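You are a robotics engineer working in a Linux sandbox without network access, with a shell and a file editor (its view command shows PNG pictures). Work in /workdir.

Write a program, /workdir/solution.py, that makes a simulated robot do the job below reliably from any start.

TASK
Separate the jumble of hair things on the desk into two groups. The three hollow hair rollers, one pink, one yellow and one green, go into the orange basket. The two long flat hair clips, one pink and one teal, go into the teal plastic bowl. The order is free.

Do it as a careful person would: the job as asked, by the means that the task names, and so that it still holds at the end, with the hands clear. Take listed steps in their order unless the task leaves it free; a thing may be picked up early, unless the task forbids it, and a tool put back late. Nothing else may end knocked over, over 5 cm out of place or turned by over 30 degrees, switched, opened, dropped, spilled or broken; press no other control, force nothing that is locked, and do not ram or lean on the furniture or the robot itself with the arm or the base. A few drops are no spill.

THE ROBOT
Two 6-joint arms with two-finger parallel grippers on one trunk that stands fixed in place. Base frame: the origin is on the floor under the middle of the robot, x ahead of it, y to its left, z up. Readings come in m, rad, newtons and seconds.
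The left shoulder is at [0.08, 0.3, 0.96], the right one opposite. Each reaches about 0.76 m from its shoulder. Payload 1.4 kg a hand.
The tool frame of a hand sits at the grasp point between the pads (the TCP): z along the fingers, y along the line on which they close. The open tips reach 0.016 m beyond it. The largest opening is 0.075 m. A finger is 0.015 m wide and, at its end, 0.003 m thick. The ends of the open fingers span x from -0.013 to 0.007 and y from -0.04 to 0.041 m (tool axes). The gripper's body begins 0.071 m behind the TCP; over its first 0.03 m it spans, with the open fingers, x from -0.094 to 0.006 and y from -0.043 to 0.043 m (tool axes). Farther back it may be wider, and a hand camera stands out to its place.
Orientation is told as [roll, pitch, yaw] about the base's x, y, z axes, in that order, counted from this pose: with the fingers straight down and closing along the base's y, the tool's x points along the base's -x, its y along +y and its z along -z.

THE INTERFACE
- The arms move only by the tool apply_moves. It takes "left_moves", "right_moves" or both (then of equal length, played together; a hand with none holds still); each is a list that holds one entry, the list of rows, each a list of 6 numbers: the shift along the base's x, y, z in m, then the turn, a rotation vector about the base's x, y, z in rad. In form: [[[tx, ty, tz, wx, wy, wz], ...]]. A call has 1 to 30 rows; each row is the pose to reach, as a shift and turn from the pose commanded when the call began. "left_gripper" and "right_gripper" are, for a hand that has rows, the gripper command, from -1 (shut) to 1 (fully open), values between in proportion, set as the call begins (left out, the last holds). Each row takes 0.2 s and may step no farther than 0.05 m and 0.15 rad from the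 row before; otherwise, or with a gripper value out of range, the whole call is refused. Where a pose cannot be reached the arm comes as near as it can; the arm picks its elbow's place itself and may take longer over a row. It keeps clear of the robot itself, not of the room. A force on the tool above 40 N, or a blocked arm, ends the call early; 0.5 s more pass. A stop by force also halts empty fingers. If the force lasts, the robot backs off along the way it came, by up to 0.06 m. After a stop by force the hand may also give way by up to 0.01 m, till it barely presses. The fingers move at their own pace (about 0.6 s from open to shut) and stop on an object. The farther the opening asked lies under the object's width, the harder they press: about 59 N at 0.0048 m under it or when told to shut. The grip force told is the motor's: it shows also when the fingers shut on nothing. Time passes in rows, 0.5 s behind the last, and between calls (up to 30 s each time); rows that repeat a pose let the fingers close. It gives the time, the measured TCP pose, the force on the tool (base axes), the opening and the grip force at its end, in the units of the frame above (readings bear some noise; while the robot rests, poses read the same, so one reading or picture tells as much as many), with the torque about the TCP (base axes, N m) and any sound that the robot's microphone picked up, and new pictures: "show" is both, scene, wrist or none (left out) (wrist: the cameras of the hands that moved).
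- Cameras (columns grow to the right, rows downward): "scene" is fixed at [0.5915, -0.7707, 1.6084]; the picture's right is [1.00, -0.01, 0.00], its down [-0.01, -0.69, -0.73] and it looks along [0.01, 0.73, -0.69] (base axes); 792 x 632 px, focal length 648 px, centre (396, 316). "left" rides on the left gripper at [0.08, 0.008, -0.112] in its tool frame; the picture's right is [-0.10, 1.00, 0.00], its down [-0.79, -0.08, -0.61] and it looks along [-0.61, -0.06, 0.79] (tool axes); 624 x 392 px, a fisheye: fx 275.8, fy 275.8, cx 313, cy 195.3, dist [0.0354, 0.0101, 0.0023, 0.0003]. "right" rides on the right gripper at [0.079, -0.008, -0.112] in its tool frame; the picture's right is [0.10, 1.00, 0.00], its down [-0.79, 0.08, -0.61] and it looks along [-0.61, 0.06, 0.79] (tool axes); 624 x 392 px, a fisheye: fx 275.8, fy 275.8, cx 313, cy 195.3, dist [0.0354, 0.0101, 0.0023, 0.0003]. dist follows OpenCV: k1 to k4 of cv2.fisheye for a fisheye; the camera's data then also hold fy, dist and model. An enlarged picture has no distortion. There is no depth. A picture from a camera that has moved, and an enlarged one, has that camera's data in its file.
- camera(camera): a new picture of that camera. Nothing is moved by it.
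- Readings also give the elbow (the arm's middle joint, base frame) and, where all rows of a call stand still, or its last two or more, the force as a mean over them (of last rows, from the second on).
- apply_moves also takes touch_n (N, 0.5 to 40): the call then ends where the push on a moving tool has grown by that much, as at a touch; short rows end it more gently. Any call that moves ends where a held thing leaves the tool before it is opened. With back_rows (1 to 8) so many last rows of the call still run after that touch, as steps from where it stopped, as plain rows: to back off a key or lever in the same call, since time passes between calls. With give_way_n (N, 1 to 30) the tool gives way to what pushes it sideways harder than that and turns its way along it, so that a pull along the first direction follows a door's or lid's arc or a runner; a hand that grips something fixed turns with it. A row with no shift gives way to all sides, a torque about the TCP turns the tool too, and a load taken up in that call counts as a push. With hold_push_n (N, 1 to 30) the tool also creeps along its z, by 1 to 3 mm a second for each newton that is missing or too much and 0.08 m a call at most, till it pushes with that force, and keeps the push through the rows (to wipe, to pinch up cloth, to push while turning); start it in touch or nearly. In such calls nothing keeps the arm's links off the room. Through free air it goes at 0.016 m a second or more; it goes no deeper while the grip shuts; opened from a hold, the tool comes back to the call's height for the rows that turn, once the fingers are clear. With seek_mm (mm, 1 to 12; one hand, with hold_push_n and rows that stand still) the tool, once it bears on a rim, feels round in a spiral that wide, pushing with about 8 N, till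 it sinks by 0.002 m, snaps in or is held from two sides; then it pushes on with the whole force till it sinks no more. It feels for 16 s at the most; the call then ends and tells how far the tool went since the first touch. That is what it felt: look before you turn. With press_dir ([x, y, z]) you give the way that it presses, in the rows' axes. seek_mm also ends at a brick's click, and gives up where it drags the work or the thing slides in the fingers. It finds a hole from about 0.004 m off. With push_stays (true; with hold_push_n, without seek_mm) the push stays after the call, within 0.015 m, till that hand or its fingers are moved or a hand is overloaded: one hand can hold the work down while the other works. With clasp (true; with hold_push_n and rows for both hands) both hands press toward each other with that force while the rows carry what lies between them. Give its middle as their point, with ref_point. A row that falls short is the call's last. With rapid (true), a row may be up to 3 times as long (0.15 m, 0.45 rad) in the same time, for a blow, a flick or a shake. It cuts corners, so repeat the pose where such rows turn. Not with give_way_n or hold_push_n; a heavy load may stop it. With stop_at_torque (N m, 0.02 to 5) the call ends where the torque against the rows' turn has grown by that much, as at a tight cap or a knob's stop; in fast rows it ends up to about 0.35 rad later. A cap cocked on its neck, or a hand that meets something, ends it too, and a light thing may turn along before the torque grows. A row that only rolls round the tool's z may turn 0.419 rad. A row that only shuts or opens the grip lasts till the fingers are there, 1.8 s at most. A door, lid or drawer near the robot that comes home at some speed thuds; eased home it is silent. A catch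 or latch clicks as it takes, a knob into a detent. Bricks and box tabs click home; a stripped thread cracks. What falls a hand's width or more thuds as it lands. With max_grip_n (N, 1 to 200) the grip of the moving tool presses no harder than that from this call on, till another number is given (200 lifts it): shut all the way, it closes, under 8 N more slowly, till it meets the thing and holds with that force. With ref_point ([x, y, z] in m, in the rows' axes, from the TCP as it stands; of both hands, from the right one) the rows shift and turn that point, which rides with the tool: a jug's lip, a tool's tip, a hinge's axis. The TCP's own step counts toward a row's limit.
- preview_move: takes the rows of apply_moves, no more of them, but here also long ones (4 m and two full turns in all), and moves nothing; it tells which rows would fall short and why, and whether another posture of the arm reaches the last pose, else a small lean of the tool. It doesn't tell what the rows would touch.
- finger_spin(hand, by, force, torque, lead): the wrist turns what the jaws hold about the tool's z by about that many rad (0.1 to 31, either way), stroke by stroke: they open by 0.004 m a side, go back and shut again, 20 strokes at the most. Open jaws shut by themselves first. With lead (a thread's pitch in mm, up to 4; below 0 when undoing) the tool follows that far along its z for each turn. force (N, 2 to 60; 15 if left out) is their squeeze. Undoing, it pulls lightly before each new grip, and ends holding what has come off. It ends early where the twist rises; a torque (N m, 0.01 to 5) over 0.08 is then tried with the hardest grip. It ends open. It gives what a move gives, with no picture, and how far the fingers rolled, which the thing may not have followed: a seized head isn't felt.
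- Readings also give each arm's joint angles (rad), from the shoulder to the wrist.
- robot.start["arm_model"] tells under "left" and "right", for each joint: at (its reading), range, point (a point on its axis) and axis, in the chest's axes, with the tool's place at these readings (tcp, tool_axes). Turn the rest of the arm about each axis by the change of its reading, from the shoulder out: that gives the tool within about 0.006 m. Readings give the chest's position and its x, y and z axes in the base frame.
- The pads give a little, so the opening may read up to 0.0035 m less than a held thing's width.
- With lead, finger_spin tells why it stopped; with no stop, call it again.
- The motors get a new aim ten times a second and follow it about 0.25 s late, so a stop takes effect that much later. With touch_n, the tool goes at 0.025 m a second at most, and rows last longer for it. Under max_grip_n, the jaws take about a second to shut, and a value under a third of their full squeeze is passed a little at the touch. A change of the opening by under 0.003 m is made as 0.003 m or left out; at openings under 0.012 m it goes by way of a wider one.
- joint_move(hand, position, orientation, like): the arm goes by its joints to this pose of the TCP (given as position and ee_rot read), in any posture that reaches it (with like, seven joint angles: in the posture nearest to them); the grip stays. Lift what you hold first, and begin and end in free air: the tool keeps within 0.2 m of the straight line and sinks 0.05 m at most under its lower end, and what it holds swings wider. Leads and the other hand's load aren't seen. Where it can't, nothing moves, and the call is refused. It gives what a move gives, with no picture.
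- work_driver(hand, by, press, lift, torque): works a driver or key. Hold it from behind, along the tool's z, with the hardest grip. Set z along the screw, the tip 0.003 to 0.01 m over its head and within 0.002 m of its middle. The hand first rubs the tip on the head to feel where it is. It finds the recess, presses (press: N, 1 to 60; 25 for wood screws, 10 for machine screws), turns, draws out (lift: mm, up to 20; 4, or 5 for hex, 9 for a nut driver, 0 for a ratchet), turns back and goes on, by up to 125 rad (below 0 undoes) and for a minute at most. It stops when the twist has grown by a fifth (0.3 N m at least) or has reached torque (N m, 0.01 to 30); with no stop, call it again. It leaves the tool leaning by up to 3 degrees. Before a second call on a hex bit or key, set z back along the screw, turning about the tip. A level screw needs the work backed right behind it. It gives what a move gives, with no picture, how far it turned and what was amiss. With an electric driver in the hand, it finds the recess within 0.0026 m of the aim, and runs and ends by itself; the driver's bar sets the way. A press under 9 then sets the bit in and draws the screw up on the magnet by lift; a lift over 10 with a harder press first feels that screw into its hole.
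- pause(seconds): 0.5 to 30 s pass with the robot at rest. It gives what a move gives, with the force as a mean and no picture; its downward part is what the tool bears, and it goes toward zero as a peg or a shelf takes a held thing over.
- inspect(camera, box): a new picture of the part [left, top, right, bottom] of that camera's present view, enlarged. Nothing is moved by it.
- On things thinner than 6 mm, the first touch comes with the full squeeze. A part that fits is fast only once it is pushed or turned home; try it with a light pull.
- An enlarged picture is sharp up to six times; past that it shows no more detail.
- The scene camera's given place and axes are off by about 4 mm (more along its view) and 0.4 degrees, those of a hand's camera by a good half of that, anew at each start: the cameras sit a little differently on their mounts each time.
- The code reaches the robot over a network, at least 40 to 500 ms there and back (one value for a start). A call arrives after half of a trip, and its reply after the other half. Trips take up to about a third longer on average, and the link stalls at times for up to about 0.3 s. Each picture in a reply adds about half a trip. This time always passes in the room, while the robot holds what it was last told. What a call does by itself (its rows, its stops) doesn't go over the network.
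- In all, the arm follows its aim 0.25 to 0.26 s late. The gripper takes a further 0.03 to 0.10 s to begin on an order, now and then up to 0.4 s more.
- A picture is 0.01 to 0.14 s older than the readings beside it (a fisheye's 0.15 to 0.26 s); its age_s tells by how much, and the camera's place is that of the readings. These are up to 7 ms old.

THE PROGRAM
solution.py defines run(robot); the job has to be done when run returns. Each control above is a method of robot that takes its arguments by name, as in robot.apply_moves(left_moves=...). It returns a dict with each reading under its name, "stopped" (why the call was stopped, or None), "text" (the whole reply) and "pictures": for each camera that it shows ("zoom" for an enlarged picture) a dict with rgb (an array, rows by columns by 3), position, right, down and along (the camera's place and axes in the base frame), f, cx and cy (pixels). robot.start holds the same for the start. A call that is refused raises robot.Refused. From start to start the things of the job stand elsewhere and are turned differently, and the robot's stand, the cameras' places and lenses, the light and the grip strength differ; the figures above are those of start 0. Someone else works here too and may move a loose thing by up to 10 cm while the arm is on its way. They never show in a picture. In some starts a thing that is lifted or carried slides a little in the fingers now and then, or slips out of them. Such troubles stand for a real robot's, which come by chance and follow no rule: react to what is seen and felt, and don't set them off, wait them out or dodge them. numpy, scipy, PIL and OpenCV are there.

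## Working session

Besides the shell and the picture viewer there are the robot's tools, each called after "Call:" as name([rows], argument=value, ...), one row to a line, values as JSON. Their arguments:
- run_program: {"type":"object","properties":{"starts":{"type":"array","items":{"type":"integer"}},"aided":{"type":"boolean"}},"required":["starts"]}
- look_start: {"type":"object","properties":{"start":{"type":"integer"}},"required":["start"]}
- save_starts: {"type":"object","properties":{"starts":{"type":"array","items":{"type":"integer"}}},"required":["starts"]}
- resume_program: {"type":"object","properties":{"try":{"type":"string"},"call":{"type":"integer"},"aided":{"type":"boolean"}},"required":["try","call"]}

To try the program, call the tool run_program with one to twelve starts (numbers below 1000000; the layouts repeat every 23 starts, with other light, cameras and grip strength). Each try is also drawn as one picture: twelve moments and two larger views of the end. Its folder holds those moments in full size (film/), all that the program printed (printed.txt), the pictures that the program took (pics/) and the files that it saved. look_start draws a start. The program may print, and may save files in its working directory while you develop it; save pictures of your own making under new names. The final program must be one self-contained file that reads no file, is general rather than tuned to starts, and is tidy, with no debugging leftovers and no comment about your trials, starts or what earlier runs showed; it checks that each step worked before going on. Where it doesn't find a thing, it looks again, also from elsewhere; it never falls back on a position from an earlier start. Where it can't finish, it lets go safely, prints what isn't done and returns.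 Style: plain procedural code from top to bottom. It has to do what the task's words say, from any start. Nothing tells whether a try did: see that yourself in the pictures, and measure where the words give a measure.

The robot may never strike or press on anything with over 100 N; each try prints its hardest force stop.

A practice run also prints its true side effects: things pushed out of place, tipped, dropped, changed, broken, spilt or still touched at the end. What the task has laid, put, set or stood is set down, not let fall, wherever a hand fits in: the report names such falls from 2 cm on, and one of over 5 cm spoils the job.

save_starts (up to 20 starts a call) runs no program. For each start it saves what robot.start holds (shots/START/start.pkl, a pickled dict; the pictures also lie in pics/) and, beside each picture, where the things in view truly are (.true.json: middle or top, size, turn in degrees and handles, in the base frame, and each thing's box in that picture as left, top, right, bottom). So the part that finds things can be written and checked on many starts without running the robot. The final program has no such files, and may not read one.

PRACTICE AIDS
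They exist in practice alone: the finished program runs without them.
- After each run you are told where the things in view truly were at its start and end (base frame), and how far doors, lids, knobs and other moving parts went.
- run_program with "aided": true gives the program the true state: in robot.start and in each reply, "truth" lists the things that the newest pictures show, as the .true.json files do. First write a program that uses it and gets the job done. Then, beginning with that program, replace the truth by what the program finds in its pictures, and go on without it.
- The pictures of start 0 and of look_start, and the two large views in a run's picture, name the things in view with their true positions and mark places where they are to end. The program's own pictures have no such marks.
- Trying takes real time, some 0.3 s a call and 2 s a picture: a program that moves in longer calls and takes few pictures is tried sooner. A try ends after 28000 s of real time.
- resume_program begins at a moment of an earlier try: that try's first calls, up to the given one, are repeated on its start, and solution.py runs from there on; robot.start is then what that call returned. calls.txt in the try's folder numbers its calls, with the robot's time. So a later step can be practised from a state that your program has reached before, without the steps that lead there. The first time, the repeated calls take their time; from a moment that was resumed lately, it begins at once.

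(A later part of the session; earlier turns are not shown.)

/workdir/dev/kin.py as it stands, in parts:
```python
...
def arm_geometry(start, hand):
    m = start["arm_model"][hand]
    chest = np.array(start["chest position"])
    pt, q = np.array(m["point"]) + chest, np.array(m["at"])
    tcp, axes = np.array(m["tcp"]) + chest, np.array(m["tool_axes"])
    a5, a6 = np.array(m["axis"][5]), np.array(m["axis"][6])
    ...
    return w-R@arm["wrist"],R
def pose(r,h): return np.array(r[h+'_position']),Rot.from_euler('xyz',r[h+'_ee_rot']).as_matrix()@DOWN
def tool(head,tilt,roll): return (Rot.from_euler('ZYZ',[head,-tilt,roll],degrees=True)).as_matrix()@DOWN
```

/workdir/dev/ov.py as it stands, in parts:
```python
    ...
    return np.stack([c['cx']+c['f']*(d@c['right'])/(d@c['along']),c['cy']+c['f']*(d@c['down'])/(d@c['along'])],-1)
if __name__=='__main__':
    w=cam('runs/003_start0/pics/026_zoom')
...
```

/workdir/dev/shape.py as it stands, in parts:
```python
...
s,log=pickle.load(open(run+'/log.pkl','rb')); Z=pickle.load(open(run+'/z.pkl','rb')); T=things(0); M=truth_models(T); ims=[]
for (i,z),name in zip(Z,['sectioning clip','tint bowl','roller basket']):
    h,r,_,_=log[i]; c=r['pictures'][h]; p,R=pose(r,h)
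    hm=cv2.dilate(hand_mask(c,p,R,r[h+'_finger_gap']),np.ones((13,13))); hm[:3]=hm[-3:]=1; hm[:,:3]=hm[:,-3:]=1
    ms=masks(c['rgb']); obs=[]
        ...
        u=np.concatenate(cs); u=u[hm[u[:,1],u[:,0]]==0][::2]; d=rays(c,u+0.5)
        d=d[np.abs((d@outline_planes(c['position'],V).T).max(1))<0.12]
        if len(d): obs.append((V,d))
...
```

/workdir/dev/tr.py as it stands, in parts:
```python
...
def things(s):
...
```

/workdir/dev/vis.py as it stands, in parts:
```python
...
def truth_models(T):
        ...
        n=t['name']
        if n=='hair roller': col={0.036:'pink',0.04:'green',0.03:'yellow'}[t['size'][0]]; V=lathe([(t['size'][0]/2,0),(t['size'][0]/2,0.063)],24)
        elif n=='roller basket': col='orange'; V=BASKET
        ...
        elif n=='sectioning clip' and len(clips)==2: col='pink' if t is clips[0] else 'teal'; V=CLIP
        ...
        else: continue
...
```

View /workdir/dev/m1.png

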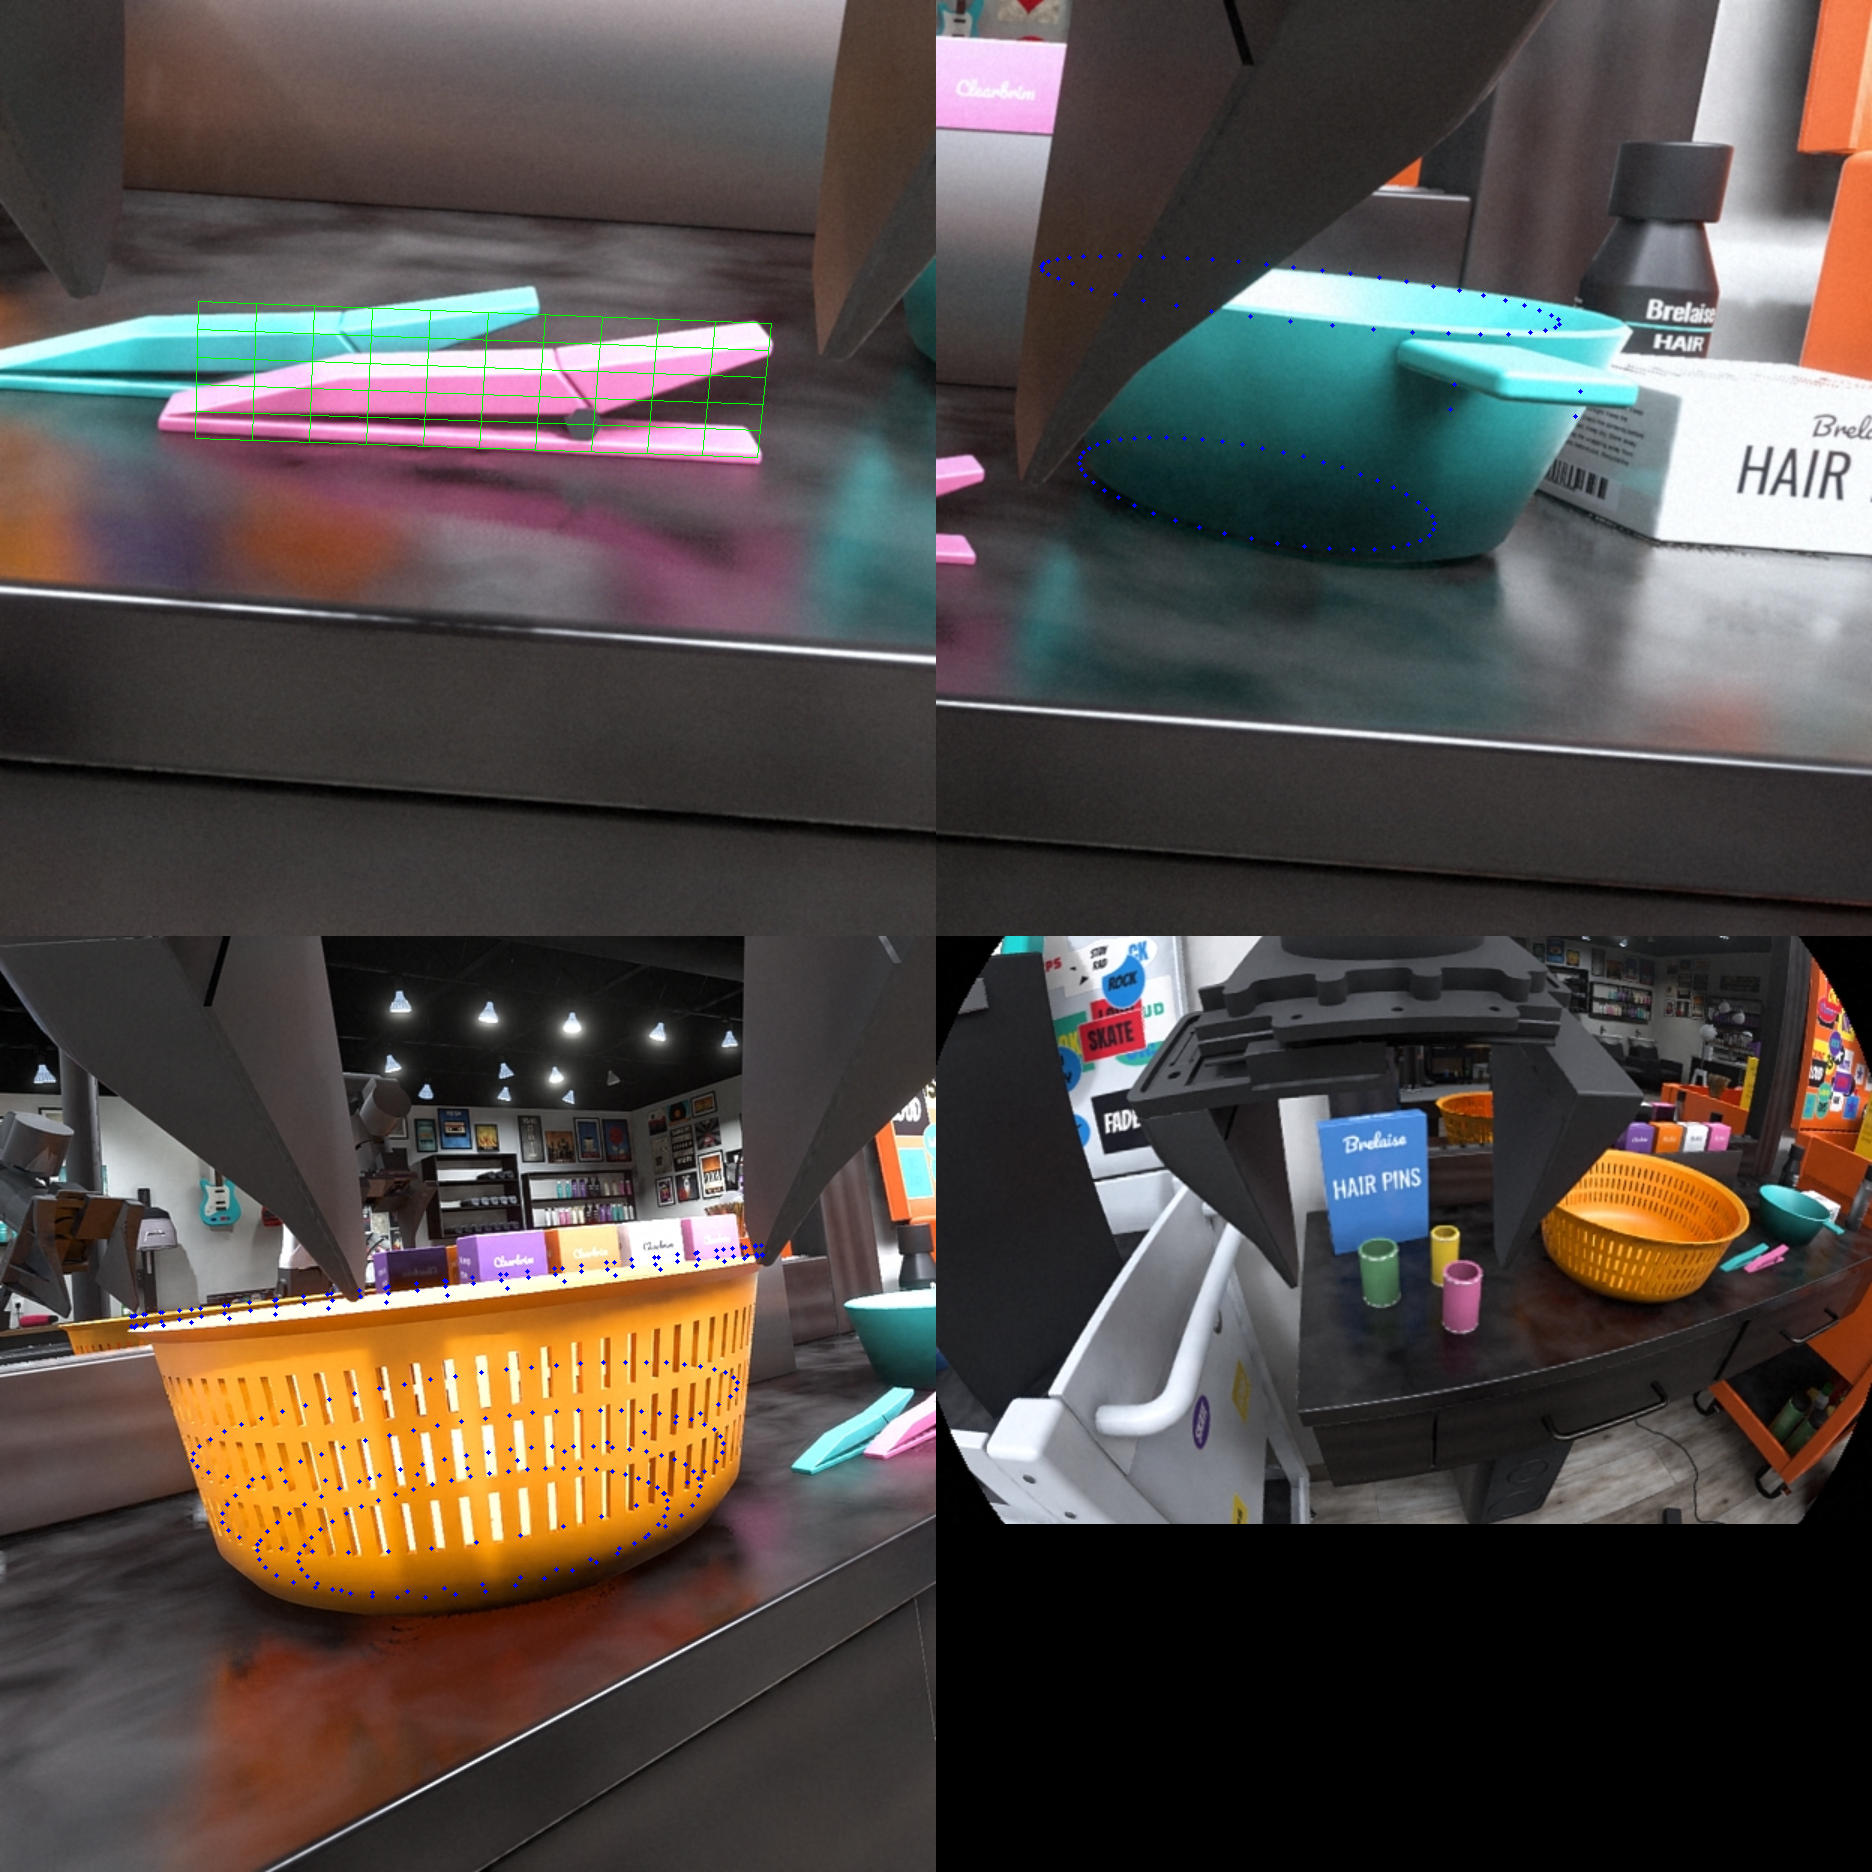

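```bash
cd /workdir; mkdir -p src; cat > src/a_model.py <<'E'
"""Sort the hair rollers into the orange basket and the hair clips into the teal bowl.

The things are found by colour and outline. One Kalman filter holds their poses together with the
errors of the cameras and of the arms' readings, so each look also calibrates the hand that looks.
Grasps, releases and paths are searched against a model of the hand and of what is on the desk.
Lengths are in m and angles in rad; a pose is a pair (position, rotation matrix).
"""
import cv2
import numpy as np
from scipy.spatial.transform import Rotation

DESK = 0.843
DESK_AREA = np.array([[0.36, -0.68], [0.83, 0.68]])
HANDS = ("left", "right")
UP = np.array([0.0, 0.0, 1.0])
FINGERS_DOWN = np.diag([-1.0, 1.0, -1.0])
FULL_GAP = 0.075
GRIP_N = 20

# Sections of a finger in the tool frame: z, least x, greatest x, thickness.
FINGER = [(0.0145, -0.006, 0.006, 0.003), (0.003, -0.013, 0.007, 0.004), (-0.013, -0.026, 0.008, 0.007),
          (-0.028, -0.043, 0.008, 0.015), (-0.045, -0.075, 0.009, 0.024), (-0.058, -0.09, 0.009, 0.026)]
# Balls (x, y, z, radius) in the tool frame: the gripper's plate, its motor, the camera's rod, the camera.
HAND_BODY = np.array(
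    [(x, y, -0.073, 0.015) for x in (-0.081, -0.056, -0.031, -0.006) for y in (-0.035, -0.012, 0.012, 0.035)]
    + [(-0.044, 0, z, 0.031) for z in (-0.1, -0.125, -0.15, -0.175)] + [(-0.085, 0, -0.097, 0.015)]
    + [(x, 0, -0.119, 0.008) for x in np.arange(-0.008, 0.07, 0.015)]
    + [(0.088, y, -0.121, 0.018) for y in (-0.009, 0.009)])


# ---------------------------------------------------------------- the things

def lathe(profile, count=36):
    """Corners of a body of revolution with the given (radius, height) profile."""
    turn = np.arange(count) * 2 * np.pi / count
    return np.concatenate([np.c_[r * np.cos(turn), r * np.sin(turn), np.full(count, z)] for r, z in profile])


def prism(profile, width):
    """Corners of a prism with the given (x, z) profile."""
    return np.array([(x, y, z) for x, z in profile for y in (-width / 2, width / 2)])


def describe_things():
    """Each thing's colour and shape: convex parts for the cameras, balls and walls for the planner.

    Rollers and clips have their origin in the middle and their length along x; the rest stand on their origin.
    """
    things = {
        "basket": dict(kind="container", colour="orange",
                       parts=[lathe([(0.134, 0.1045), (0.132, 0.107), (0.125, 0.1)], 48),
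                              lathe([(0.126, 0.1), (0.107, 0.024), (0.096, 0.008), (0.08, 0.0)])],
                       wall=np.array([(0, 0.003), (0.078, 0.003), (0.094, 0.011), (0.104, 0.026),
                                      (0.123, 0.106), (0.135, 0.106)])),
        "bowl": dict(kind="container", colour="teal",
                     parts=[lathe([(0.0645, 0.059), (0.048, 0.0)]),
                            prism([(0.06, 0.051), (0.06, 0.056), (0.0995, 0.056), (0.0995, 0.051)], 0.026)],
                     wall=np.array([(0, 0.003), (0.046, 0.003), (0.062, 0.059), (0.0645, 0.059)])),
        "pin box": dict(kind="box", colour="blue",
                        parts=[prism([(-0.065, 0), (-0.065, 0.17), (0.065, 0.17), (0.065, 0)], 0.03)]),
    }
    for thing in things.values():
        thing.update(goal=None, rests=np.eye(3)[None])
    for colour, width in (("pink", 0.036), ("green", 0.04), ("yellow", 0.03)):
        rings = lathe([(width / 2 - 0.004, z) for z in (-0.0275, 0, 0.0275)], 8)[:, ::-1]
        things[colour + " roller"] = dict(
            kind="roller", colour=colour, goal="basket", width=width, balls=np.c_[rings, np.full(24, 0.004)],
            parts=[lathe([(width / 2, -0.031), (width / 2, 0.031)], 16)[:, ::-1]],
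            rests=Rotation.from_euler("y", [[-np.pi / 2], [0]]).as_matrix())
    for colour in ("pink", "teal"):
        balls = [(x, y, z, 0.003) for y in (-0.0035, 0.0035) for x, z in
                 [(x, -0.004) for x in np.linspace(-0.047, 0.047, 7)] + [(0, 0.001), (0.024, 0.004), (0.047, 0.011)]]
        things[colour + " clip"] = dict(
            kind="clip", colour=colour, goal="bowl", width=0.013, balls=np.array(balls),
            parts=[prism([(-0.05, -0.007), (-0.05, -0.003), (-0.022, 0.0025), (0.02, 0.006), (0.02, -0.007)], 0.013),
                   prism([(0, -0.007), (0, 0.001), (0.05, 0.014), (0.05, -0.007)], 0.013)],
            rests=Rotation.from_euler("x", [[0], [np.pi / 2], [-np.pi / 2]]).as_matrix())
    for thing in things.values():
        # "where" is None (not found), "desk", "goal", or the hand that holds it.
        thing.update(corners=np.concatenate(thing["parts"]), where=None, pose=None, handled=False, tries=0)
    return things


# ---------------------------------------------------------------- the arms

def turned(rotvec):
    return Rotation.from_rotvec(rotvec).as_matrix()


def turn_between(first, second):
    return Rotation.from_matrix(second @ np.swapaxes(first, -1, -2)).as_rotvec()


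def placed(points, position, rotation):
    """Points of a body at one pose or at each of a batch of poses."""
    return position[..., None, :] + points @ np.swapaxes(rotation, -1, -2)


def read_pose(reading, hand):
    return (np.array(reading[hand + "_position"]),
            Rotation.from_euler("xyz", reading[hand + "_ee_rot"]).as_matrix() @ FINGERS_DOWN)


def picture_pose(picture):
    axes = np.column_stack([picture["right"], picture["down"], picture["along"]])
    return np.array(picture["position"]), Rotation.from_matrix(axes).as_matrix()


def describe_arm(start, hand):
    """Link lengths, joint limits and the camera's mount, from what the robot tells of itself."""
    model, chest = start["arm_model"][hand], np.array(start["chest position"])
    point, roll_axis = np.array(model["point"]) + chest, np.array(model["axis"][6])
    wrist = point[6] + roll_axis * ((point[5] - point[6]) @ roll_axis)
    upper, fore = point[3] - point[1], point[4] - point[3]
    straight = model["at"][3] - np.arccos(upper @ fore / np.linalg.norm(upper) / np.linalg.norm(fore))
    limits = np.delete(model["range"], 2, axis=0) + [0.07, -0.07]
    limits[0], limits[2, 0], limits[4] = (-1.3, 1.3), straight + 0.28, (-1.2, 1.2)
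    position, rotation = read_pose(start, hand)
    eye, axes = picture_pose(start["pictures"][hand])
    return dict(base=np.r_[point[0, :2], point[1, 2]], shoulder=np.linalg.norm((point[1] - point[0])[:2]),
                upper=np.linalg.norm(upper), fore=np.linalg.norm(fore), link=np.linalg.norm(wrist - point[4]),
                wrist=np.array(model["tool_axes"]) @ (wrist - chest - model["tcp"]), straight=straight,
                limits=limits, mount=((eye - position) @ rotation, rotation.T @ axes), aim=(position, rotation))


def arm_points(arm, joints):
    """Shoulder, elbow, forearm's end and wrist for joints (swing, shoulder, elbow, pitch, yaw, roll)."""
    swing, lift, elbow, pitch = np.moveaxis(joints[..., :4], -1, 0)
    slope = np.stack([np.full_like(lift, np.pi / 2), lift, lift + elbow - arm["straight"], lift + elbow + pitch], -1)
    length = np.array([arm["shoulder"], arm["upper"], arm["fore"], arm["link"]])
    out, up = np.cumsum(length * np.sin(slope), -1), np.cumsum(length * np.cos(slope), -1)
    return arm["base"] + np.stack([out * np.cos(swing)[..., None], out * np.sin(swing)[..., None], up], -1)


def forward(arm, joints):
    flat = joints.reshape(-1, 6)
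    rotation = (Rotation.from_euler("ZY", np.c_[flat[:, 0], flat[:, 1:4].sum(1)]).as_matrix()
                @ Rotation.from_euler("XZ", -flat[:, 4:]).as_matrix()).reshape(joints.shape[:-1] + (3, 3))
    return arm_points(arm, joints)[..., 3, :] - rotation @ arm["wrist"], rotation


def inverse(arm, position, rotation):
    """Joints for a tool pose; the elbow comes out straight where the pose is too far away."""
    wrist = position + rotation @ arm["wrist"] - arm["base"]
    swing = np.arctan2(wrist[..., 1], wrist[..., 0])
    out = np.stack([np.cos(swing), np.sin(swing), np.zeros_like(swing)], -1)
    along = rotation[..., 2]
    slope = np.arctan2((along * out).sum(-1), along[..., 2]) % (2 * np.pi)
    yaw = np.arcsin(np.clip((along * np.cross(UP, out)).sum(-1), -1, 1))
    across = out * np.cos(slope)[..., None] - UP * np.sin(slope)[..., None]
    roll = np.arctan2((rotation[..., 1] * across).sum(-1), (rotation[..., 0] * across).sum(-1))
    reach = (wrist * out).sum(-1) - arm["shoulder"] - arm["link"] * np.sin(slope)
    rise = wrist[..., 2] - arm["link"] * np.cos(slope)
    upper, fore = arm["upper"], arm["fore"]
    bend = np.arccos(np.clip((reach ** 2 + rise ** 2 - upper ** 2 - fore ** 2) / (2 * upper * fore), -1, 1))
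    lift = np.arctan2(reach, rise) - np.arctan2(fore * np.sin(bend), upper + fore * np.cos(bend))
    elbow = bend + arm["straight"]
    return np.stack([swing, lift, elbow, slope - lift - elbow, yaw, roll], -1)


def hand_balls(gap):
    """Balls that fill the hand, in the tool frame, with the fingers that far apart."""
    fingers = [(x, side * (gap + thick) / 2, z, thick / 2) for side in (-1, 1) for z, back, front, thick in FINGER
               for x in np.linspace(back + thick / 2, front - thick / 2, 3 if z > 0 else 4)]
    return np.vstack([fingers, HAND_BODY])


def link_balls(arm, joints):
    """Centres and radii of balls that fill the arm from the shoulder to the wrist."""
    shoulder, elbow, end, wrist = np.moveaxis(arm_points(arm, joints), -2, 0)
    side = np.stack([-np.sin(joints[..., 0]), np.cos(joints[..., 0]), np.zeros(joints.shape[:-1])], -1)
    motor = np.cross((wrist - end) / arm["link"], side)
    centres = ([wrist + 0.05 * motor, wrist + 0.075 * motor, (wrist + end) / 2 + 0.04 * motor]
               + [a + t * (b - a) for a, b in ((end, elbow), (elbow, shoulder)) for t in np.arange(6) / 6])
    return np.stack(centres, -2), np.full(len(centres), 0.042)


# ---------------------------------------------------------------- what is believed

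def new_world(robot):
    """The things, the arms and the filter, whose state is the errors of all that is given or believed."""
    things = describe_things()
    # Scene camera: shift, turn. Arm: joint offsets, base shift, camera shift, camera turn. Thing: shift, turn.
    spreads = {"scene": [0.006] * 3 + [0.008] * 3}
    drifts = {"scene": [0.0002] * 6}
    for hand in HANDS:
        spreads[hand] = [0.015, 0.025, 0.025, 0.04, 0.03, 0.05] + [0.01] * 3 + [0.002] * 3 + [0.004] * 3
        drifts[hand] = [0.001] * 3 + [0.003] * 3 + [0.001] * 3 + [0] * 6
    for name in things:
        spreads[name], drifts[name] = [0.01] * 6, [0.0007, 0.0007, 0, 0, 0, 0.01]
    ends = np.cumsum([len(spread) for spread in spreads.values()])
    world = dict(robot=robot, things=things, arms={hand: describe_arm(robot.start, hand) for hand in HANDS},
                 scene=picture_pose(robot.start["pictures"]["scene"]), random=np.random.default_rng(0),
                 slots={name: np.arange(end - len(spreads[name]), end) for name, end in zip(spreads, ends)},
                 state=np.zeros(ends[-1]), cov=np.diag(np.concatenate(list(spreads.values())) ** 2),
                 drift=np.concatenate(list(drifts.values())))
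    note_reading(world, robot.start)
    return world


def note_reading(world, reading):
    for hand, arm in world["arms"].items():
        arm.update(joints=inverse(arm, *read_pose(reading, hand)), gap=reading[hand + "_finger_gap"])


def errors(world, name):
    return world["state"][world["slots"][name]]


def true_joints(world, hand):
    return world["arms"][hand]["joints"] + errors(world, hand)[:6]


def true_arm(world, hand):
    """The arm as calibrated. Its joints are the read ones plus their offsets."""
    arm, error = world["arms"][hand], errors(world, hand)
    limits = arm["limits"] + error[:6, None]
    limits[2, 0] = max(limits[2, 0], arm["straight"] + 0.2)
    return dict(arm, base=arm["base"] + error[6:9], limits=limits)


def hand_pose(world, hand):
    return forward(true_arm(world, hand), true_joints(world, hand))


def camera_pose(world, camera):
    error = errors(world, camera)
    if camera == "scene":
        return world["scene"][0] + error[:3], turned(error[3:]) @ world["scene"][1]
    (position, rotation), (eye, axes) = hand_pose(world, camera), world["arms"][camera]["mount"]
    return position + rotation @ (eye + error[9:12]), rotation @ turned(error[12:]) @ axes


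def own_pose(world, name):
    """A thing's pose in the base frame or, while it is held, in the tool frame."""
    (position, rotation), error = world["things"][name]["pose"], errors(world, name)
    return position + error[:3], turned(error[3:]) @ rotation


def thing_pose(world, name):
    position, rotation = own_pose(world, name)
    if world["things"][name]["where"] not in HANDS:
        return position, rotation
    tcp, tool = hand_pose(world, world["things"][name]["where"])
    return tcp + tool @ position, tool @ rotation


def set_thing(world, name, where, pose):
    """Start a thing's estimate afresh, loose in the ways in which it can move there."""
    if where == "desk":
        spread = [0.008, 0.008, 0.0005, 0.01, 0.01, 0.15]
    elif where in HANDS:
        spread = [0.004, 0.0007, 0.004, 0.03, 0.12, 0.03]
    else:
        spread = [0.005, 0.005, 0.003, 0.1, 0.1, 0.1]
    slots = world["slots"][name]
    world["things"][name].update(where=where, pose=pose)
    world["state"][slots] = world["cov"][slots, :] = world["cov"][:, slots] = 0
    world["cov"][slots, slots] = np.square(spread)


def known(world):
    return [name for name, thing in world["things"].items() if thing["where"]]


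def held_by(world, hand):
    return next((name for name, thing in world["things"].items() if thing["where"] == hand), None)


def minimise(world, cost, pool, step, bounds=(-np.inf, np.inf), rounds=12, parents=24):
    """Evolve a pool of parameter vectors with shrinking random steps; gives the best one and its cost."""
    value = cost(pool)
    for size in np.geomspace(1, 0.08, rounds):
        best = np.argsort(value)[:parents]
        young = np.repeat(pool[best], 8, axis=0)
        young = np.clip(young + world["random"].normal(size=young.shape) * step * size, *bounds)
        pool, value = np.vstack([pool[best], young]), np.r_[value[best], cost(young)]
    return pool[value.argmin()], value.min()


E
cat > src/b_see.py <<'E'
# ---------------------------------------------------------------- seeing

def lens_scale(picture, angle):
    return 1 + sum(k * angle ** (2 * n + 2) for n, k in enumerate(picture["dist"]))


def project(picture, pose, points):
    """Pixels of points, for a camera at that pose."""
    seen = (points - pose[0]) @ pose[1]
    if picture.get("model") == "fisheye":
        radius = np.hypot(seen[..., 0], seen[..., 1]) + 1e-12
        angle = np.arctan2(radius, seen[..., 2])
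        scale = angle * lens_scale(picture, angle) / radius
    else:
        scale = 1 / np.maximum(seen[..., 2], 0.02)
    return seen[..., :2] * (picture["f"] * scale)[..., None] + [picture["cx"], picture["cy"]]


def rays(picture, pixels):
    """Unit directions through pixels, in the camera's axes."""
    flat = (pixels - [picture["cx"], picture["cy"]]) / picture["f"]
    radius = np.linalg.norm(flat, axis=-1, keepdims=True) + 1e-12
    angle = np.arctan(radius)
    if picture.get("model") == "fisheye":
        for _ in range(8):
            angle = radius / lens_scale(picture, angle)
    return np.concatenate([flat / radius * np.sin(angle), np.cos(angle)], -1)


def grown(mask, pixels):
    return cv2.dilate(mask.astype(np.uint8), np.ones((2 * pixels + 1,) * 2, np.uint8)) > 0


def colour_masks(rgb):
    """A mask for each colour, ending where the colour has fallen to half its strength nearby."""
    smooth = cv2.GaussianBlur(np.asarray(rgb, np.float32) / 255, (0, 0), 0.7)
    hue, saturation, value = cv2.split(cv2.cvtColor(smooth, cv2.COLOR_RGB2HSV))
    chroma = saturation * value
    warm = (hue > 20) & (hue < 63) & (saturation > 0.3) & (chroma > 0.22)
    plain = warm & (saturation > 0.7) & (value < 0.95)
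    orange_hue = np.clip(np.median(hue[plain]), 26, 35) if plain.sum() > 300 else 31
    masks = {
        "orange": warm,
        # Highlights turn orange toward yellow, but they also make it paler.
        "yellow": warm & (hue > orange_hue + 7 + 30 * np.maximum(0.78 - saturation, 0)),
        "green": (hue > 88) & (hue < 155) & (saturation > 0.18) & (chroma > 0.05),
        "teal": (hue > 160) & (hue < 196) & (saturation > 0.25) & (chroma > 0.12),
        "blue": (hue > 200) & (hue < 228) & (saturation > 0.35) & (chroma > 0.14),
        "pink": (hue > 303) & (hue < 352) & (saturation > 0.18) & (chroma > 0.15),
    }
    for colour, mask in masks.items():
        strongest = cv2.dilate(np.where(mask, value, 0), np.ones((5, 5), np.uint8))
        masks[colour] = mask & (value > 0.6 * strongest)
    return masks


def robot_mask(world, camera, picture):
    """Where the robot itself, or the edge of the lens, hides the desk."""
    pose = camera_pose(world, camera)
    mask = np.ones(picture["rgb"].shape[:2], np.uint8)
    mask[1:-1, 1:-1] = 0
    for hand in HANDS:
        gap = world["arms"][hand]["gap"]
        if hand == camera:
            blocks = [[(x, side * (gap / 2 + y), z) for z, back, front, thick in FINGER[n:n + 2]
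                       for x in (back, front) for y in (0, thick)] for side in (-1, 1) for n in range(5)]
            blocks += [[(x, y + dy, z) for x in (-0.09, 0.009) for dy in (0, 0.022) for z in (-0.058, -0.14)]
                       for y in np.arange(-3, 3) * 0.022]
            for block in blocks:
                pixels = project(picture, pose, placed(np.array(block), *hand_pose(world, hand)))
                cv2.fillConvexPoly(mask, cv2.convexHull(pixels.astype(np.int32)), 1)
            rows, columns = np.indices(mask.shape)
            mask[np.hypot(columns - picture["cx"], rows - picture["cy"]) > 1.12 * picture["f"]] = 1
            continue
        centres, radii = link_balls(true_arm(world, hand), true_joints(world, hand))
        balls = hand_balls(gap)
        centres, radii = np.vstack([centres, placed(balls[:, :3], *hand_pose(world, hand))]), np.r_[radii, balls[:, 3]]
        sizes = picture["f"] * (radii + 0.008) / np.linalg.norm(centres - pose[0], axis=1)
        for (column, row), size in zip(project(picture, pose, centres), sizes):
            cv2.circle(mask, (int(column), int(row)), int(size) + 1, 1, -1)
    return grown(mask, 2 if camera == "scene" else 5)


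def new_view(world, camera, picture):
    """A picture with its colour masks and their edges (pixels, rays, and the rays' outward directions)."""
    view = dict(camera=camera, picture=picture, masks={}, edges={}, blind=robot_mask(world, camera, picture))
    for colour, mask in colour_masks(picture["rgb"]).items():
        closed = cv2.morphologyEx(mask.astype(np.uint8), cv2.MORPH_CLOSE, np.ones((5, 5), np.uint8))
        contours = [c for c in cv2.findContours(closed, cv2.RETR_EXTERNAL, cv2.CHAIN_APPROX_NONE)[0]
                    if cv2.contourArea(c) > 12]
        filled = cv2.drawContours(np.zeros_like(closed), contours, -1, 1, -1)
        view["masks"][colour] = filled > 0
        pixels = np.concatenate([c[::2, 0] for c in contours] + [np.zeros((0, 2), int)])
        pixels = pixels[~view["blind"][pixels[:, 1], pixels[:, 0]]]
        slope = np.stack(np.gradient(cv2.GaussianBlur(filled.astype(np.float32), (0, 0), 1.2))[::-1], -1)
        outward = -slope[pixels[:, 1], pixels[:, 0]]
        outward /= np.linalg.norm(outward, axis=1, keepdims=True) + 1e-9
        edge = rays(picture, pixels + 0.5 + 0.4 * outward)
        beyond = rays(picture, pixels + 0.5 + 1.4 * outward) - edge
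        view["edges"][colour] = pixels, edge, beyond / (np.linalg.norm(beyond, axis=1, keepdims=True) + 1e-12)
    return view


def silhouette(world, view, name, parts=None):
    mask = np.zeros(view["blind"].shape, np.uint8)
    camera, pose = camera_pose(world, view["camera"]), thing_pose(world, name)
    for part in parts or world["things"][name]["parts"]:
        points = placed(part, *pose)
        points = points[(points - camera[0]) @ camera[1][:, 2] > -0.3 * np.linalg.norm(points - camera[0], axis=1)]
        if len(points) > 2:
            cv2.fillConvexPoly(mask, cv2.convexHull(project(view["picture"], camera, points).astype(np.int32)), 1)
    return mask > 0


def outline_misses(parts, eye, edge, outward, slack):
    """How far edge rays pass outside a thing's outline (rad), with the outline's normal and distance there."""
    found = []
    for part in parts:
        distance = np.linalg.norm(part - eye, axis=1)
        toward = (part - eye) / distance[:, None]
        middle = toward.mean(0) / np.linalg.norm(toward.mean(0))
        flat = toward @ np.linalg.svd(middle[None])[2][1:].T / np.maximum(toward @ middle, 0.02)[:, None]
        ring = cv2.convexHull(flat.astype(np.float32), returnPoints=False)[:, 0]
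        normals = np.cross(toward[ring], toward[np.roll(ring, 1)])
        normals *= -np.sign(normals @ middle)[:, None] / (np.linalg.norm(normals, axis=1, keepdims=True) + 1e-12)
        side = ((edge + slack * outward) @ normals.T).argmax(1)
        first, second = ring[side], ring[side - 1]
        to_first, to_second = (np.linalg.norm(edge - toward[end], axis=1) for end in (first, second))
        depth = (distance[first] * to_second + distance[second] * to_first) / (to_first + to_second + 1e-12)
        found.append(np.c_[(edge * normals[side]).sum(1), normals[side], depth, (edge @ normals.T).max(1)])
    found = np.array(found)
    found = found[found[..., 5].argmin(0), np.arange(len(edge))]
    return found[:, 0], found[:, 1:4], found[:, 4]


def sensitivity(world, pose_of, name, owners):
    """A pose, and its motion (shift at the base's origin, turn) for each entry of the filter's state."""
    position, rotation = pose_of(world, name)
    motion = np.zeros((6, len(world["state"])))
    for slot in np.concatenate([world["slots"][owner] for owner in owners if owner in world["slots"]]):
        world["state"][slot] += 1e-5
        moved, rotated = pose_of(world, name)
        world["state"][slot] -= 1e-5
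        turn = (rotated @ rotation.T)[[2, 0, 1], [1, 2, 0]]
        motion[:, slot] = np.r_[moved - position - np.cross(turn, position), turn] / 1e-5
    return position, rotation, motion


def usable_edges(world, view):
    """For each thing, the edges of its colour that no nearer thing can have cut."""
    eye, things = camera_pose(world, view["camera"])[0], world["things"]
    distance = {name: np.linalg.norm(thing_pose(world, name)[0] - eye) for name in known(world)}
    cover = {name: grown(silhouette(world, view, name), 3) for name in distance}
    edges = {}
    for name in distance:
        pixels, edge, outward = view["edges"][things[name]["colour"]]
        keep = np.ones(len(pixels), bool)
        for other in distance:
            if distance[other] < distance[name] and (things[name]["where"] == "desk" or other != things[name]["goal"]):
                keep &= ~cover[other][pixels[:, 1], pixels[:, 0]]
        if keep.any():
            edges[name] = edge[keep], outward[keep]
    return edges


def fit_outlines(world, views):
    """The filter's update: lay the things' outlines on the colour edges, with a gate that narrows."""
    prior, cov = world["state"].copy(), world["cov"]
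    prior_weight = np.linalg.inv(cov)
    for step, slack in enumerate(np.geomspace(2.5, 0.02, 12)):
        if step % 4 == 0:
            edges = [usable_edges(world, view) for view in views]
            motions = {name: sensitivity(world, thing_pose, name, (name, world["things"][name]["where"]))[2]
                       for name in known(world)}
        weight, pull = prior_weight.copy(), prior_weight @ (prior - world["state"])
        for view, usable in zip(views, edges):
            eye, axes, camera_motion = sensitivity(world, camera_pose, view["camera"], (view["camera"],))
            for name, (edge, outward) in usable.items():
                thing, pose = world["things"][name], thing_pose(world, name)
                edge, outward = edge @ axes.T, outward @ axes.T
                parts = [placed(part, *pose) for part in thing["parts"]]
                miss, normal, depth = outline_misses(parts, eye, edge, outward, 0.01 * slack)
                point = eye + edge * depth[:, None]
                slope = np.c_[normal, np.cross(point, normal)] / depth[:, None] @ (camera_motion - motions[name])
                noise = np.hypot(0.6 / view["picture"]["f"], 0.0005 / depth) * (3 if thing["where"] == "goal" else 1)
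                gate = np.maximum(2.5 * noise, slack * np.sqrt((slope @ cov * slope).sum(1)))
                trust = np.maximum(1 - (miss / gate / 2) ** 2, 0) ** 2 * ((normal * outward).sum(1) > 0.7)
                if thing["kind"] == "container":  # their feet lie in deep shade
                    trust *= point[:, 2] > DESK + 0.025
                trust *= 1 / max(3, trust.sum() / 16) / (gate / 2.5) ** 2
                weight += slope.T @ (slope * trust[:, None])
                pull -= slope.T @ (miss * trust)
        world["state"] += np.linalg.solve(weight, pull)
    world["cov"] = np.linalg.inv(weight)


def evidence(world, views, name, where):
    """For each view a map of what speaks for (1) or against (-1) the thing, in such a place, covering a pixel."""
    things, maps = world["things"], []
    thing = things[name]
    for view in views:
        coloured, hidden = view["masks"][thing["colour"]].copy(), view["blind"].copy()
        for other in known(world):
            if other == name:
                continue
            cover = grown(silhouette(world, view, other), 2)
            colours = {thing["colour"], things[other]["colour"]}
            blank = cover & (len(colours) == 1 or colours == {"yellow", "orange"} and where == "desk")
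            if thing["goal"] and things[other]["kind"] == "container" and where not in HANDS:
                mouth = silhouette(world, view, other, [lathe(things[other]["wall"][-2:-1])])
                if where == "goal" and other == thing["goal"]:
                    cover = mouth = ~mouth
                blank |= mouth
            coloured &= ~blank
            hidden |= cover | blank
        maps.append(np.pad(np.where(coloured, 1, np.where(hidden, 0, -1)).astype(np.int8), 1))
    return maps


def support(world, views, maps, corners):
    """For a batch of placed shapes: how well colour fills each outline and ends there, and how much is in sight.

    Both are summed over the views; a view adds 1 at best.
    """
    ways = lathe([(1, 0)], 16)[:, :2]
    score, in_sight = np.zeros(len(corners)), np.zeros(len(corners))
    for view, chart in zip(views, maps):
        camera = camera_pose(world, view["camera"])
        pixels = project(view["picture"], camera, corners)
        rim = np.take_along_axis(pixels, (pixels @ ways.T).argmax(1)[..., None], axis=1)
        run = np.roll(rim, -1, axis=1) - rim
        length = np.linalg.norm(run, axis=2) + 1e-9
        share = length / length.sum(1, keepdims=True)
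        band = 1.5 + 0.0015 * view["picture"]["f"] / np.linalg.norm(corners.mean(1) - camera[0], axis=1)
        outward = run[..., ::-1] * [1, -1] / length[..., None] * band[:, None, None]
        border = rim + np.array([0.17, 0.5, 0.83])[:, None, None, None] * run
        middle = ((rim + run / 2) * share[..., None]).sum(1, keepdims=True)
        probes = np.stack([border - 0.7 * outward, (border + middle) / 2, border + 1.3 * outward])
        probes = np.clip(probes + 1, 0, np.array(chart.shape[::-1]) - 1).astype(int)
        found = chart[probes[..., 1], probes[..., 0]]
        score += ((found[:2].mean((0, 1)) - 1.5 * (found[2] > 0).mean(0)) * share).sum(1)
        in_sight += (np.abs(found[:2]).mean((0, 1)) * share).sum(1)
    return score, in_sight


def search(world, views, name, where):
    """The best resting pose for a thing on the desk or in its container, and its support."""
    thing, maps, spots = world["things"][name], evidence(world, views, name, where), []
    size = np.ptp(thing["corners"], axis=0)
    for view, chart in zip(views, maps):
        eye, axes = camera_pose(world, view["camera"])
        _, _, stats, middles = cv2.connectedComponentsWithStats((chart[1:-1, 1:-1] > 0).astype(np.uint8))
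        for area, ray in zip(stats[1:, cv2.CC_STAT_AREA], rays(view["picture"], middles[1:]) @ axes.T):
            depth = (DESK + size[2] / 2 - eye[2]) / min(ray[2], -1e-3)
            spot, share = (eye + depth * ray)[:2], area * (depth / view["picture"]["f"]) ** 2 / (size[0] * size[1])
            if share > 0.15 and np.all(spot > DESK_AREA[0] - 0.03) and np.all(spot < DESK_AREA[1] + 0.03):
                spots.append(spot)
    if not spots:
        return None, 0.0

    def poses(guess):
        x, y, yaw, rest, lift, slant = guess.T
        rotation = Rotation.from_euler("ZY", np.c_[yaw, slant]).as_matrix() @ thing["rests"][rest.astype(int)]
        return np.c_[x, y, DESK + lift - (rotation[:, 2] @ thing["corners"].T).min(1)], rotation

    def cost(guess):
        # Of two that look alike, the farther one is the image in the mirror.
        return (0.3 * (guess[:, 0] - 0.6) + 0.08 * (guess[:, 3] > 0)
                - support(world, views, maps, placed(thing["corners"], *poses(guess)))[0])

    lift, slant = (0.035, 0.6) if where == "goal" and thing["kind"] == "clip" else (0, 0)
    low = np.r_[DESK_AREA[0], -7, 0, 0, -slant]
    high = np.r_[DESK_AREA[1], 7, len(thing["rests"]), lift, slant]
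    step = np.array([0.004 + 0.05 * size[0]] * 2 + [0.25, 0, lift / 3, slant / 3])
    results = []
    for spot in spots:
        pool = world["random"].uniform(low, high, (80 * len(thing["rests"]), 6))
        pool[:, :2] = np.clip(spot + world["random"].normal(size=(len(pool), 2)) * step[:2], *DESK_AREA)
        pool[:, 3] = np.floor(pool[:, 3])
        results.append(minimise(world, cost, pool, step, (low, high), rounds=8, parents=10))
    guess, value = min(results, key=lambda result: result[1])
    position, rotation = poses(guess[None])
    return (position[0], rotation[0]), -value


def recheck(world, views, name):
    """Test where a thing is believed to be, and seek it anew if it isn't there. True if the belief changed."""
    thing, score, in_sight = world["things"][name], 0.0, 0.0
    if thing["where"] in HANDS:
        return False
    if thing["where"]:
        corners = placed(thing["corners"], *thing_pose(world, name))[None]
        (score,), (in_sight,) = support(world, views, evidence(world, views, name, thing["where"]), corners)
        if thing["where"] == "desk" and score > max(0.7 * in_sight, 0.15):
            return False
    for where in ("desk", "goal") if thing["handled"] else ("desk",):
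        if where == thing["where"] == "goal" and score > 0.6 * in_sight:
            return False
        pose, found = search(world, views, name, where)
        if found > max(score + 0.25, 0.55 if where == "desk" else 0.3):
            set_thing(world, name, where, pose)
            return True
    if thing["where"] == "desk" and thing["goal"] and score < -0.4:
        thing["where"] = None
        return True
    return False


def absorb(world, pictures):
    """Bring the beliefs up to date with new pictures; gives the things that were not where they were believed."""
    things, drift = world["things"], world["drift"].copy()
    for name in known(world):
        if things[name]["where"] in HANDS:
            drift[world["slots"][name]] = [0.004, 0, 0.004, 0, 0.1, 0]
    world["cov"] += np.diag(drift ** 2)
    state, cov = world["state"].copy(), world["cov"].copy()
    views = [new_view(world, camera, picture) for camera, picture in pictures.items()]
    fit_outlines(world, views)
    changed = []
    for name, thing in things.items():
        before = thing_pose(world, name)[0] if thing["where"] else None
        if not recheck(world, views, name):
            continue
        changed.append(name)
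        for rider in things:
            if things[rider]["goal"] == name and things[rider]["where"] == "goal":
                position, rotation = thing_pose(world, rider)
                set_thing(world, rider, "goal", (position + thing_pose(world, name)[0] - before, rotation))
                changed.append(rider)
    if changed:
        world.update(state=state, cov=cov)
        for name in changed:
            set_thing(world, name, things[name]["where"], things[name]["pose"])
        fit_outlines(world, views)
    return changed


E
cat > dev/t_scene.py <<'E'
import os; os.environ['OMP_NUM_THREADS']='1'; os.environ['OPENBLAS_NUM_THREADS']='1'
import sys,time; sys.path.insert(0,'/workdir/dev')
from tr import *
exec(open('/workdir/src/a_model.py').read()+open('/workdir/src/b_see.py').read())
def truth_of(T):
    out={}; clips=[t for t in T if t['name']=='sectioning clip']
    for t in T:
        n=t['name']
        if 'size' not in t: continue
        c=np.array(t['centre']); a=np.radians(t['yaw'])
        if n=='hair roller': n={0.036:'pink',0.04:'green',0.03:'yellow'}[min(t['size'])]+' roller'
        elif n=='roller basket': n='basket'; c[2]=DESK
        elif n=='tint bowl': n='bowl'; c=c-0.0175*np.array([np.cos(a),np.sin(a),0]); c[2]=DESK
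        elif n=='hair pins box': n='pin box'; c[2]=DESK
        elif n=='sectioning clip' and len(clips)==2: n='pink clip' if t is clips[0] else 'teal clip'; c[2]+=0.003
        else: continue
        out[n]=(c,a)
    return out
def report(w,tr):
    o=[]
    for n,t in w['things'].items():
        if not t['where']: o.append(n+':NONE'); continue
        if n not in tr: o.append(n+':?'); continue
        p,R=thing_pose(w,n); d=(p-tr[n][0])*1000; s='%s%s:%.0f,%.0f,%.0f'%(n[0:2],n.split()[-1][0],*d)
        if t['kind']=='roller': s+='' if R[2,0]>0.9 else ' LYING'
        elif n!='basket': s+='/%.0f'%(((np.degrees(np.arctan2(R[1,0],R[0,0])-tr[n][1])+90)%(180 if n=='pin box' else 360))-90)+('' if R[2,2]>0.9 else ' SIDE')
        o.append(s)
    return ' '.join(o)
if __name__=='__main__':
  for s in map(int,sys.argv[1:]):
    class Rb: start=start(s)
    w=new_world(Rb); t=time.time(); absorb(w,{'scene':Rb.start['pictures']['scene']})
    print(s,'%.1fs'%(time.time()-t),report(w,truth_of(things(s))))
E
python3 dev/t_scene.py $(seq 0 39)
```

```text
0 0.2s bab:10,4,0 bob:6,6,0/-1 pib:13,4,-0/-1 pir:13,37,-13 LYING grr:14,11,-0 yer:12,9,-0 pic:9,6,-0/-1 tec:10,-8,-0/180
1 0.2s bab:3,-4,0 bob:3,-2,0/-28 pin box:? pir:3,-7,-0 grr:3,-6,-0 yer:4,-6,-0 pic:5,-2,-0/0 tec:4,-16,-0/183
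2 0.2s basket:NONE bob:6,-11,0/-2 pib:7,-3,-0/-0 pir:6,-6,-0 green roller:NONE yer:5,-3,-0 pic:3,-49,0/178 teal clip:NONE
3 0.2s basket:NONE bob:-4,-4,0/-51 pib:-3,-0,0/-0 pir:-4,-3,-0 grr:-4,-2,-0 yer:-5,-1,-0 pic:-3,-37,-0/178 teal clip:NONE
4 0.3s bab:-0,2,0 bob:-2,2,0/196 pin box:? pir:1,2,-0 grr:3,1,-0 yer:0,3,-0 pic:-1,-4,-0/181 tec:-2,2,-0/-1
5 0.2s bab:-4,1,0 bob:-4,1,0/107 pib:-5,-1,-0/-1 pir:-7,36,-13 LYING grr:-5,9,-0 yer:-4,39,-16 LYING pic:-3,2,-0/-0 tec:-2,-14,-0/180
6 0.2s bab:1,5,0 bob:3,5,0/193 pin box:? pir:-1,2,-0 green roller:NONE yer:-4,8,-0 pic:2,16,-0/4 tec:1,-4,0/180
7 0.2s bab:2,0,0 bowl:NONE pin box:? pir:-1,-2,-0 green roller:NONE yer:-1,-3,-0 pic:2,-11,-0/177 tec:2,-12,-0/176
8 0.2s bab:4,7,0 bob:1,9,0/-88 pib:4,8,-0/-1 pir:5,7,-0 grr:-4,27,-0 yellow roller:NONE pic:3,9,-0/1 tec:2,7,-0/-2
9 0.2s bab:4,2,0 bob:2,-0,0/73 pin box:? pir:4,3,-0 grr:4,3,-0 yellow roller:NONE pic:2,-28,-0/0 tec:3,2,0/-2
10 0.2s bab:8,-2,0 bob:7,-3,0/217 pin box:? pir:9,2,-0 grr:9,2,-0 yer:10,29,-16 LYING pic:8,10,-0/0 tec:8,1,0/180
11 0.2s bab:13,-14,0 bob:11,-14,0/235 pib:14,-17,-0/-1 pir:188,-469,0 grr:16,-14,-0 yer:14,-14,-0 pic:58,435,0/133 tec:13,-9,-0/-1
12 0.2s bab:-2,4,0 bob:-1,8,-0/-1 pib:-4,2,-0/0 pir:-3,1,-0 grr:-4,1,-0 yer:-3,1,-0 pic:-2,-6,-0/179 tec:-1,-7,-0/178
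13 0.2s basket:NONE bob:4,-12,0/225 pin box:? pir:3,-8,0 grr:5,-9,-0 yer:5,-9,-0 pic:4,-9,-0/1 tec:6,-25,-0/185
14 0.2s bab:-3,-0,0 bob:-3,1,0/-0 pin box:? pir:202,-447,0 green roller:NONE yer:-3,7,-0 pic:-5,-11,-0/180 tec:-7,-12,-0/177
15 0.2s basket:NONE bob:12,-17,-0/204 pin box:? pir:10,-8,-0 grr:9,-6,0 yer:11,-5,-0 pic:11,-30,0/184 tec:11,-31,-0/187
16 0.2s bab:5,3,0 bowl:NONE pin box:? pir:4,-2,-0 grr:6,-1,-0 yer:6,-2,-0 pic:7,4,-0/1 teal clip:NONE
17 0.2s bab:-1,2,0 bowl:NONE pin box:? pir:2,-2,0 green roller:NONE yer:3,-3,-0 pic:1,3,-0/-0 tec:3,-15,-0/186
18 0.2s bab:3,8,0 bob:2,8,0/230 pin box:? pir:141,-460,-13 LYING grr:5,11,-0 yer:4,12,-0 pic:3,22,-0/1 tec:3,0,-0/185 SIDE
19 0.2s bab:-4,-4,0 bob:-3,-2,0/193 pib:-4,-7,-0/-1 pir:142,-441,0 green roller:NONE yer:-5,1,-0 pic:-5,14,-0/3 tec:-6,-10,-0/179 SIDE
20 0.2s bab:6,-5,0 bob:5,-4,0/-1 pib:7,-5,-0/-1 pir:6,-4,-0 green roller:NONE yer:6,-2,-0 pic:6,-5,-0/1 tec:6,-13,-0/179
21 0.2s basket:NONE bob:-13,-10,-0/181 pib:-12,-4,-0/-0 pir:-11,-4,0 grr:-11,-4,-0 yer:-10,-3,-0 pic:-13,-6,0/-0 tec:-13,-7,0/0
22 0.2s bab:-0,6,0 bob:1,5,0/261 pib:1,9,-0/-1 pink roller:NONE green roller:NONE yer:4,41,-16 LYING pic:0,10,0/177 tec:-2,11,0/181
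23 0.2s bab:-3,-4,0 bob:-4,-1,0/-56 pib:-3,-8,-0/-1 pir:-2,-2,-0 grr:-2,-3,-0 yer:-2,-3,-0 pic:-1,-2,-0/-0 tec:-2,-1,-0/0
24 0.2s bab:-2,7,0 bowl:NONE pin box:? pir:-3,2,-0 grr:-3,3,-0 yer:-3,3,-0 pic:-1,-9,-0/181 teal clip:NONE
25 0.2s bab:5,-20,0 bob:8,-27,-0/-28 pib:1,-16,-0/1 pir:3,-21,-0 green roller:NONE yer:2,-22,-0 pic:6,-40,-0/182 teal clip:NONE
26 0.2s bab:-4,7,0 bob:-35,-26,0/99 pib:-3,3,-0/0 pir:-3,3,-0 green roller:NONE yer:-1,2,-0 pic:-2,-6,-0/181 tec:-1,-25,-0/182
27 0.2s bab:-1,2,0 bob:-3,3,-0/208 pin box:? pir:0,-3,-0 grr:2,-3,-0 yer:2,-3,-0 pic:-2,3,-0/1 teal clip:NONE
28 0.2s bab:-4,10,0 bob:-3,9,0/0 pib:-5,8,-0/-1 pir:-3,9,-0 grr:-6,12,-0 yer:-5,11,-0 pic:-3,8,-0/-0 tec:-3,-3,-0/179
29 0.2s bab:-4,-8,0 bob:-6,-5,-0/216 pin box:? pir:-3,-10,-0 grr:-2,-9,-0 yer:-2,-10,-0 pic:-4,-5,-0/-1 tec:-5,-22,-0/183
30 0.2s bab:6,17,0 bob:4,9,0/0 pin box:? pink roller:NONE grr:1,24,-0 yer:2,28,-0 pic:2,14,-1/2 SIDE tec:0,-3,-0/177
31 0.2s bab:-6,1,0 bob:-6,3,0/-1 pib:-7,2,-0/-1 pir:-7,3,-0 green roller:NONE yellow roller:NONE pic:-4,-8,-0/179 tec:-7,2,-0/-2
32 0.2s bab:-9,-2,0 bob:-7,-0,0/186 pin box:? pir:-11,-1,-0 grr:-12,0,-0 yellow roller:NONE pic:-8,0,-0/3 tec:-7,1,-0/180
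33 0.2s bab:-2,-8,0 bob:-3,-8,0/201 pin box:? pir:-2,-4,-0 grr:-2,-3,-0 yellow roller:NONE pic:-4,-1,0/178 tec:-3,-6,0/182
34 0.2s bab:-6,4,0 bob:-4,3,0/0 pib:-8,6,-0/-1 pir:170,-465,-13 LYING grr:-10,11,-0 yer:-8,31,-16 LYING pic:-6,20,0/3 tec:-6,14,0/179
35 0.2s bab:-4,9,0 bowl:NONE pib:-7,6,-0/0 pir:-6,5,-0 grr:-8,4,-0 yer:-7,5,-0 pic:-2,-1,-0/178 tec:-2,-1,-0/177
36 0.2s basket:NONE bowl:NONE pin box:? pir:1,0,0 grr:2,-3,-0 yer:4,-3,-0 pic:-0,-25,-0/183 teal clip:NONE
37 0.2s bab:-9,9,0 bob:-5,8,0/1 pin box:? pink roller:NONE green roller:NONE yer:-11,17,-0 pic:-7,8,-0/0 tec:-7,11,0/180
38 0.2s bab:-5,9,0 bob:-4,13,0/-0 pin box:? pir:-5,6,-0 grr:-6,5,-0 yer:-5,7,-0 pic:-3,12,-0/0 tec:-5,-17,-0/181
39 0.2s bab:0,-5,0 bob:2,-5,-0/2 pin box:NONE pir:-1,-6,-0 grr:-1,-6,-0 yer:0,-7,-0 pic:2,-16,-0/182 tec:1,-5,-0/-0
```

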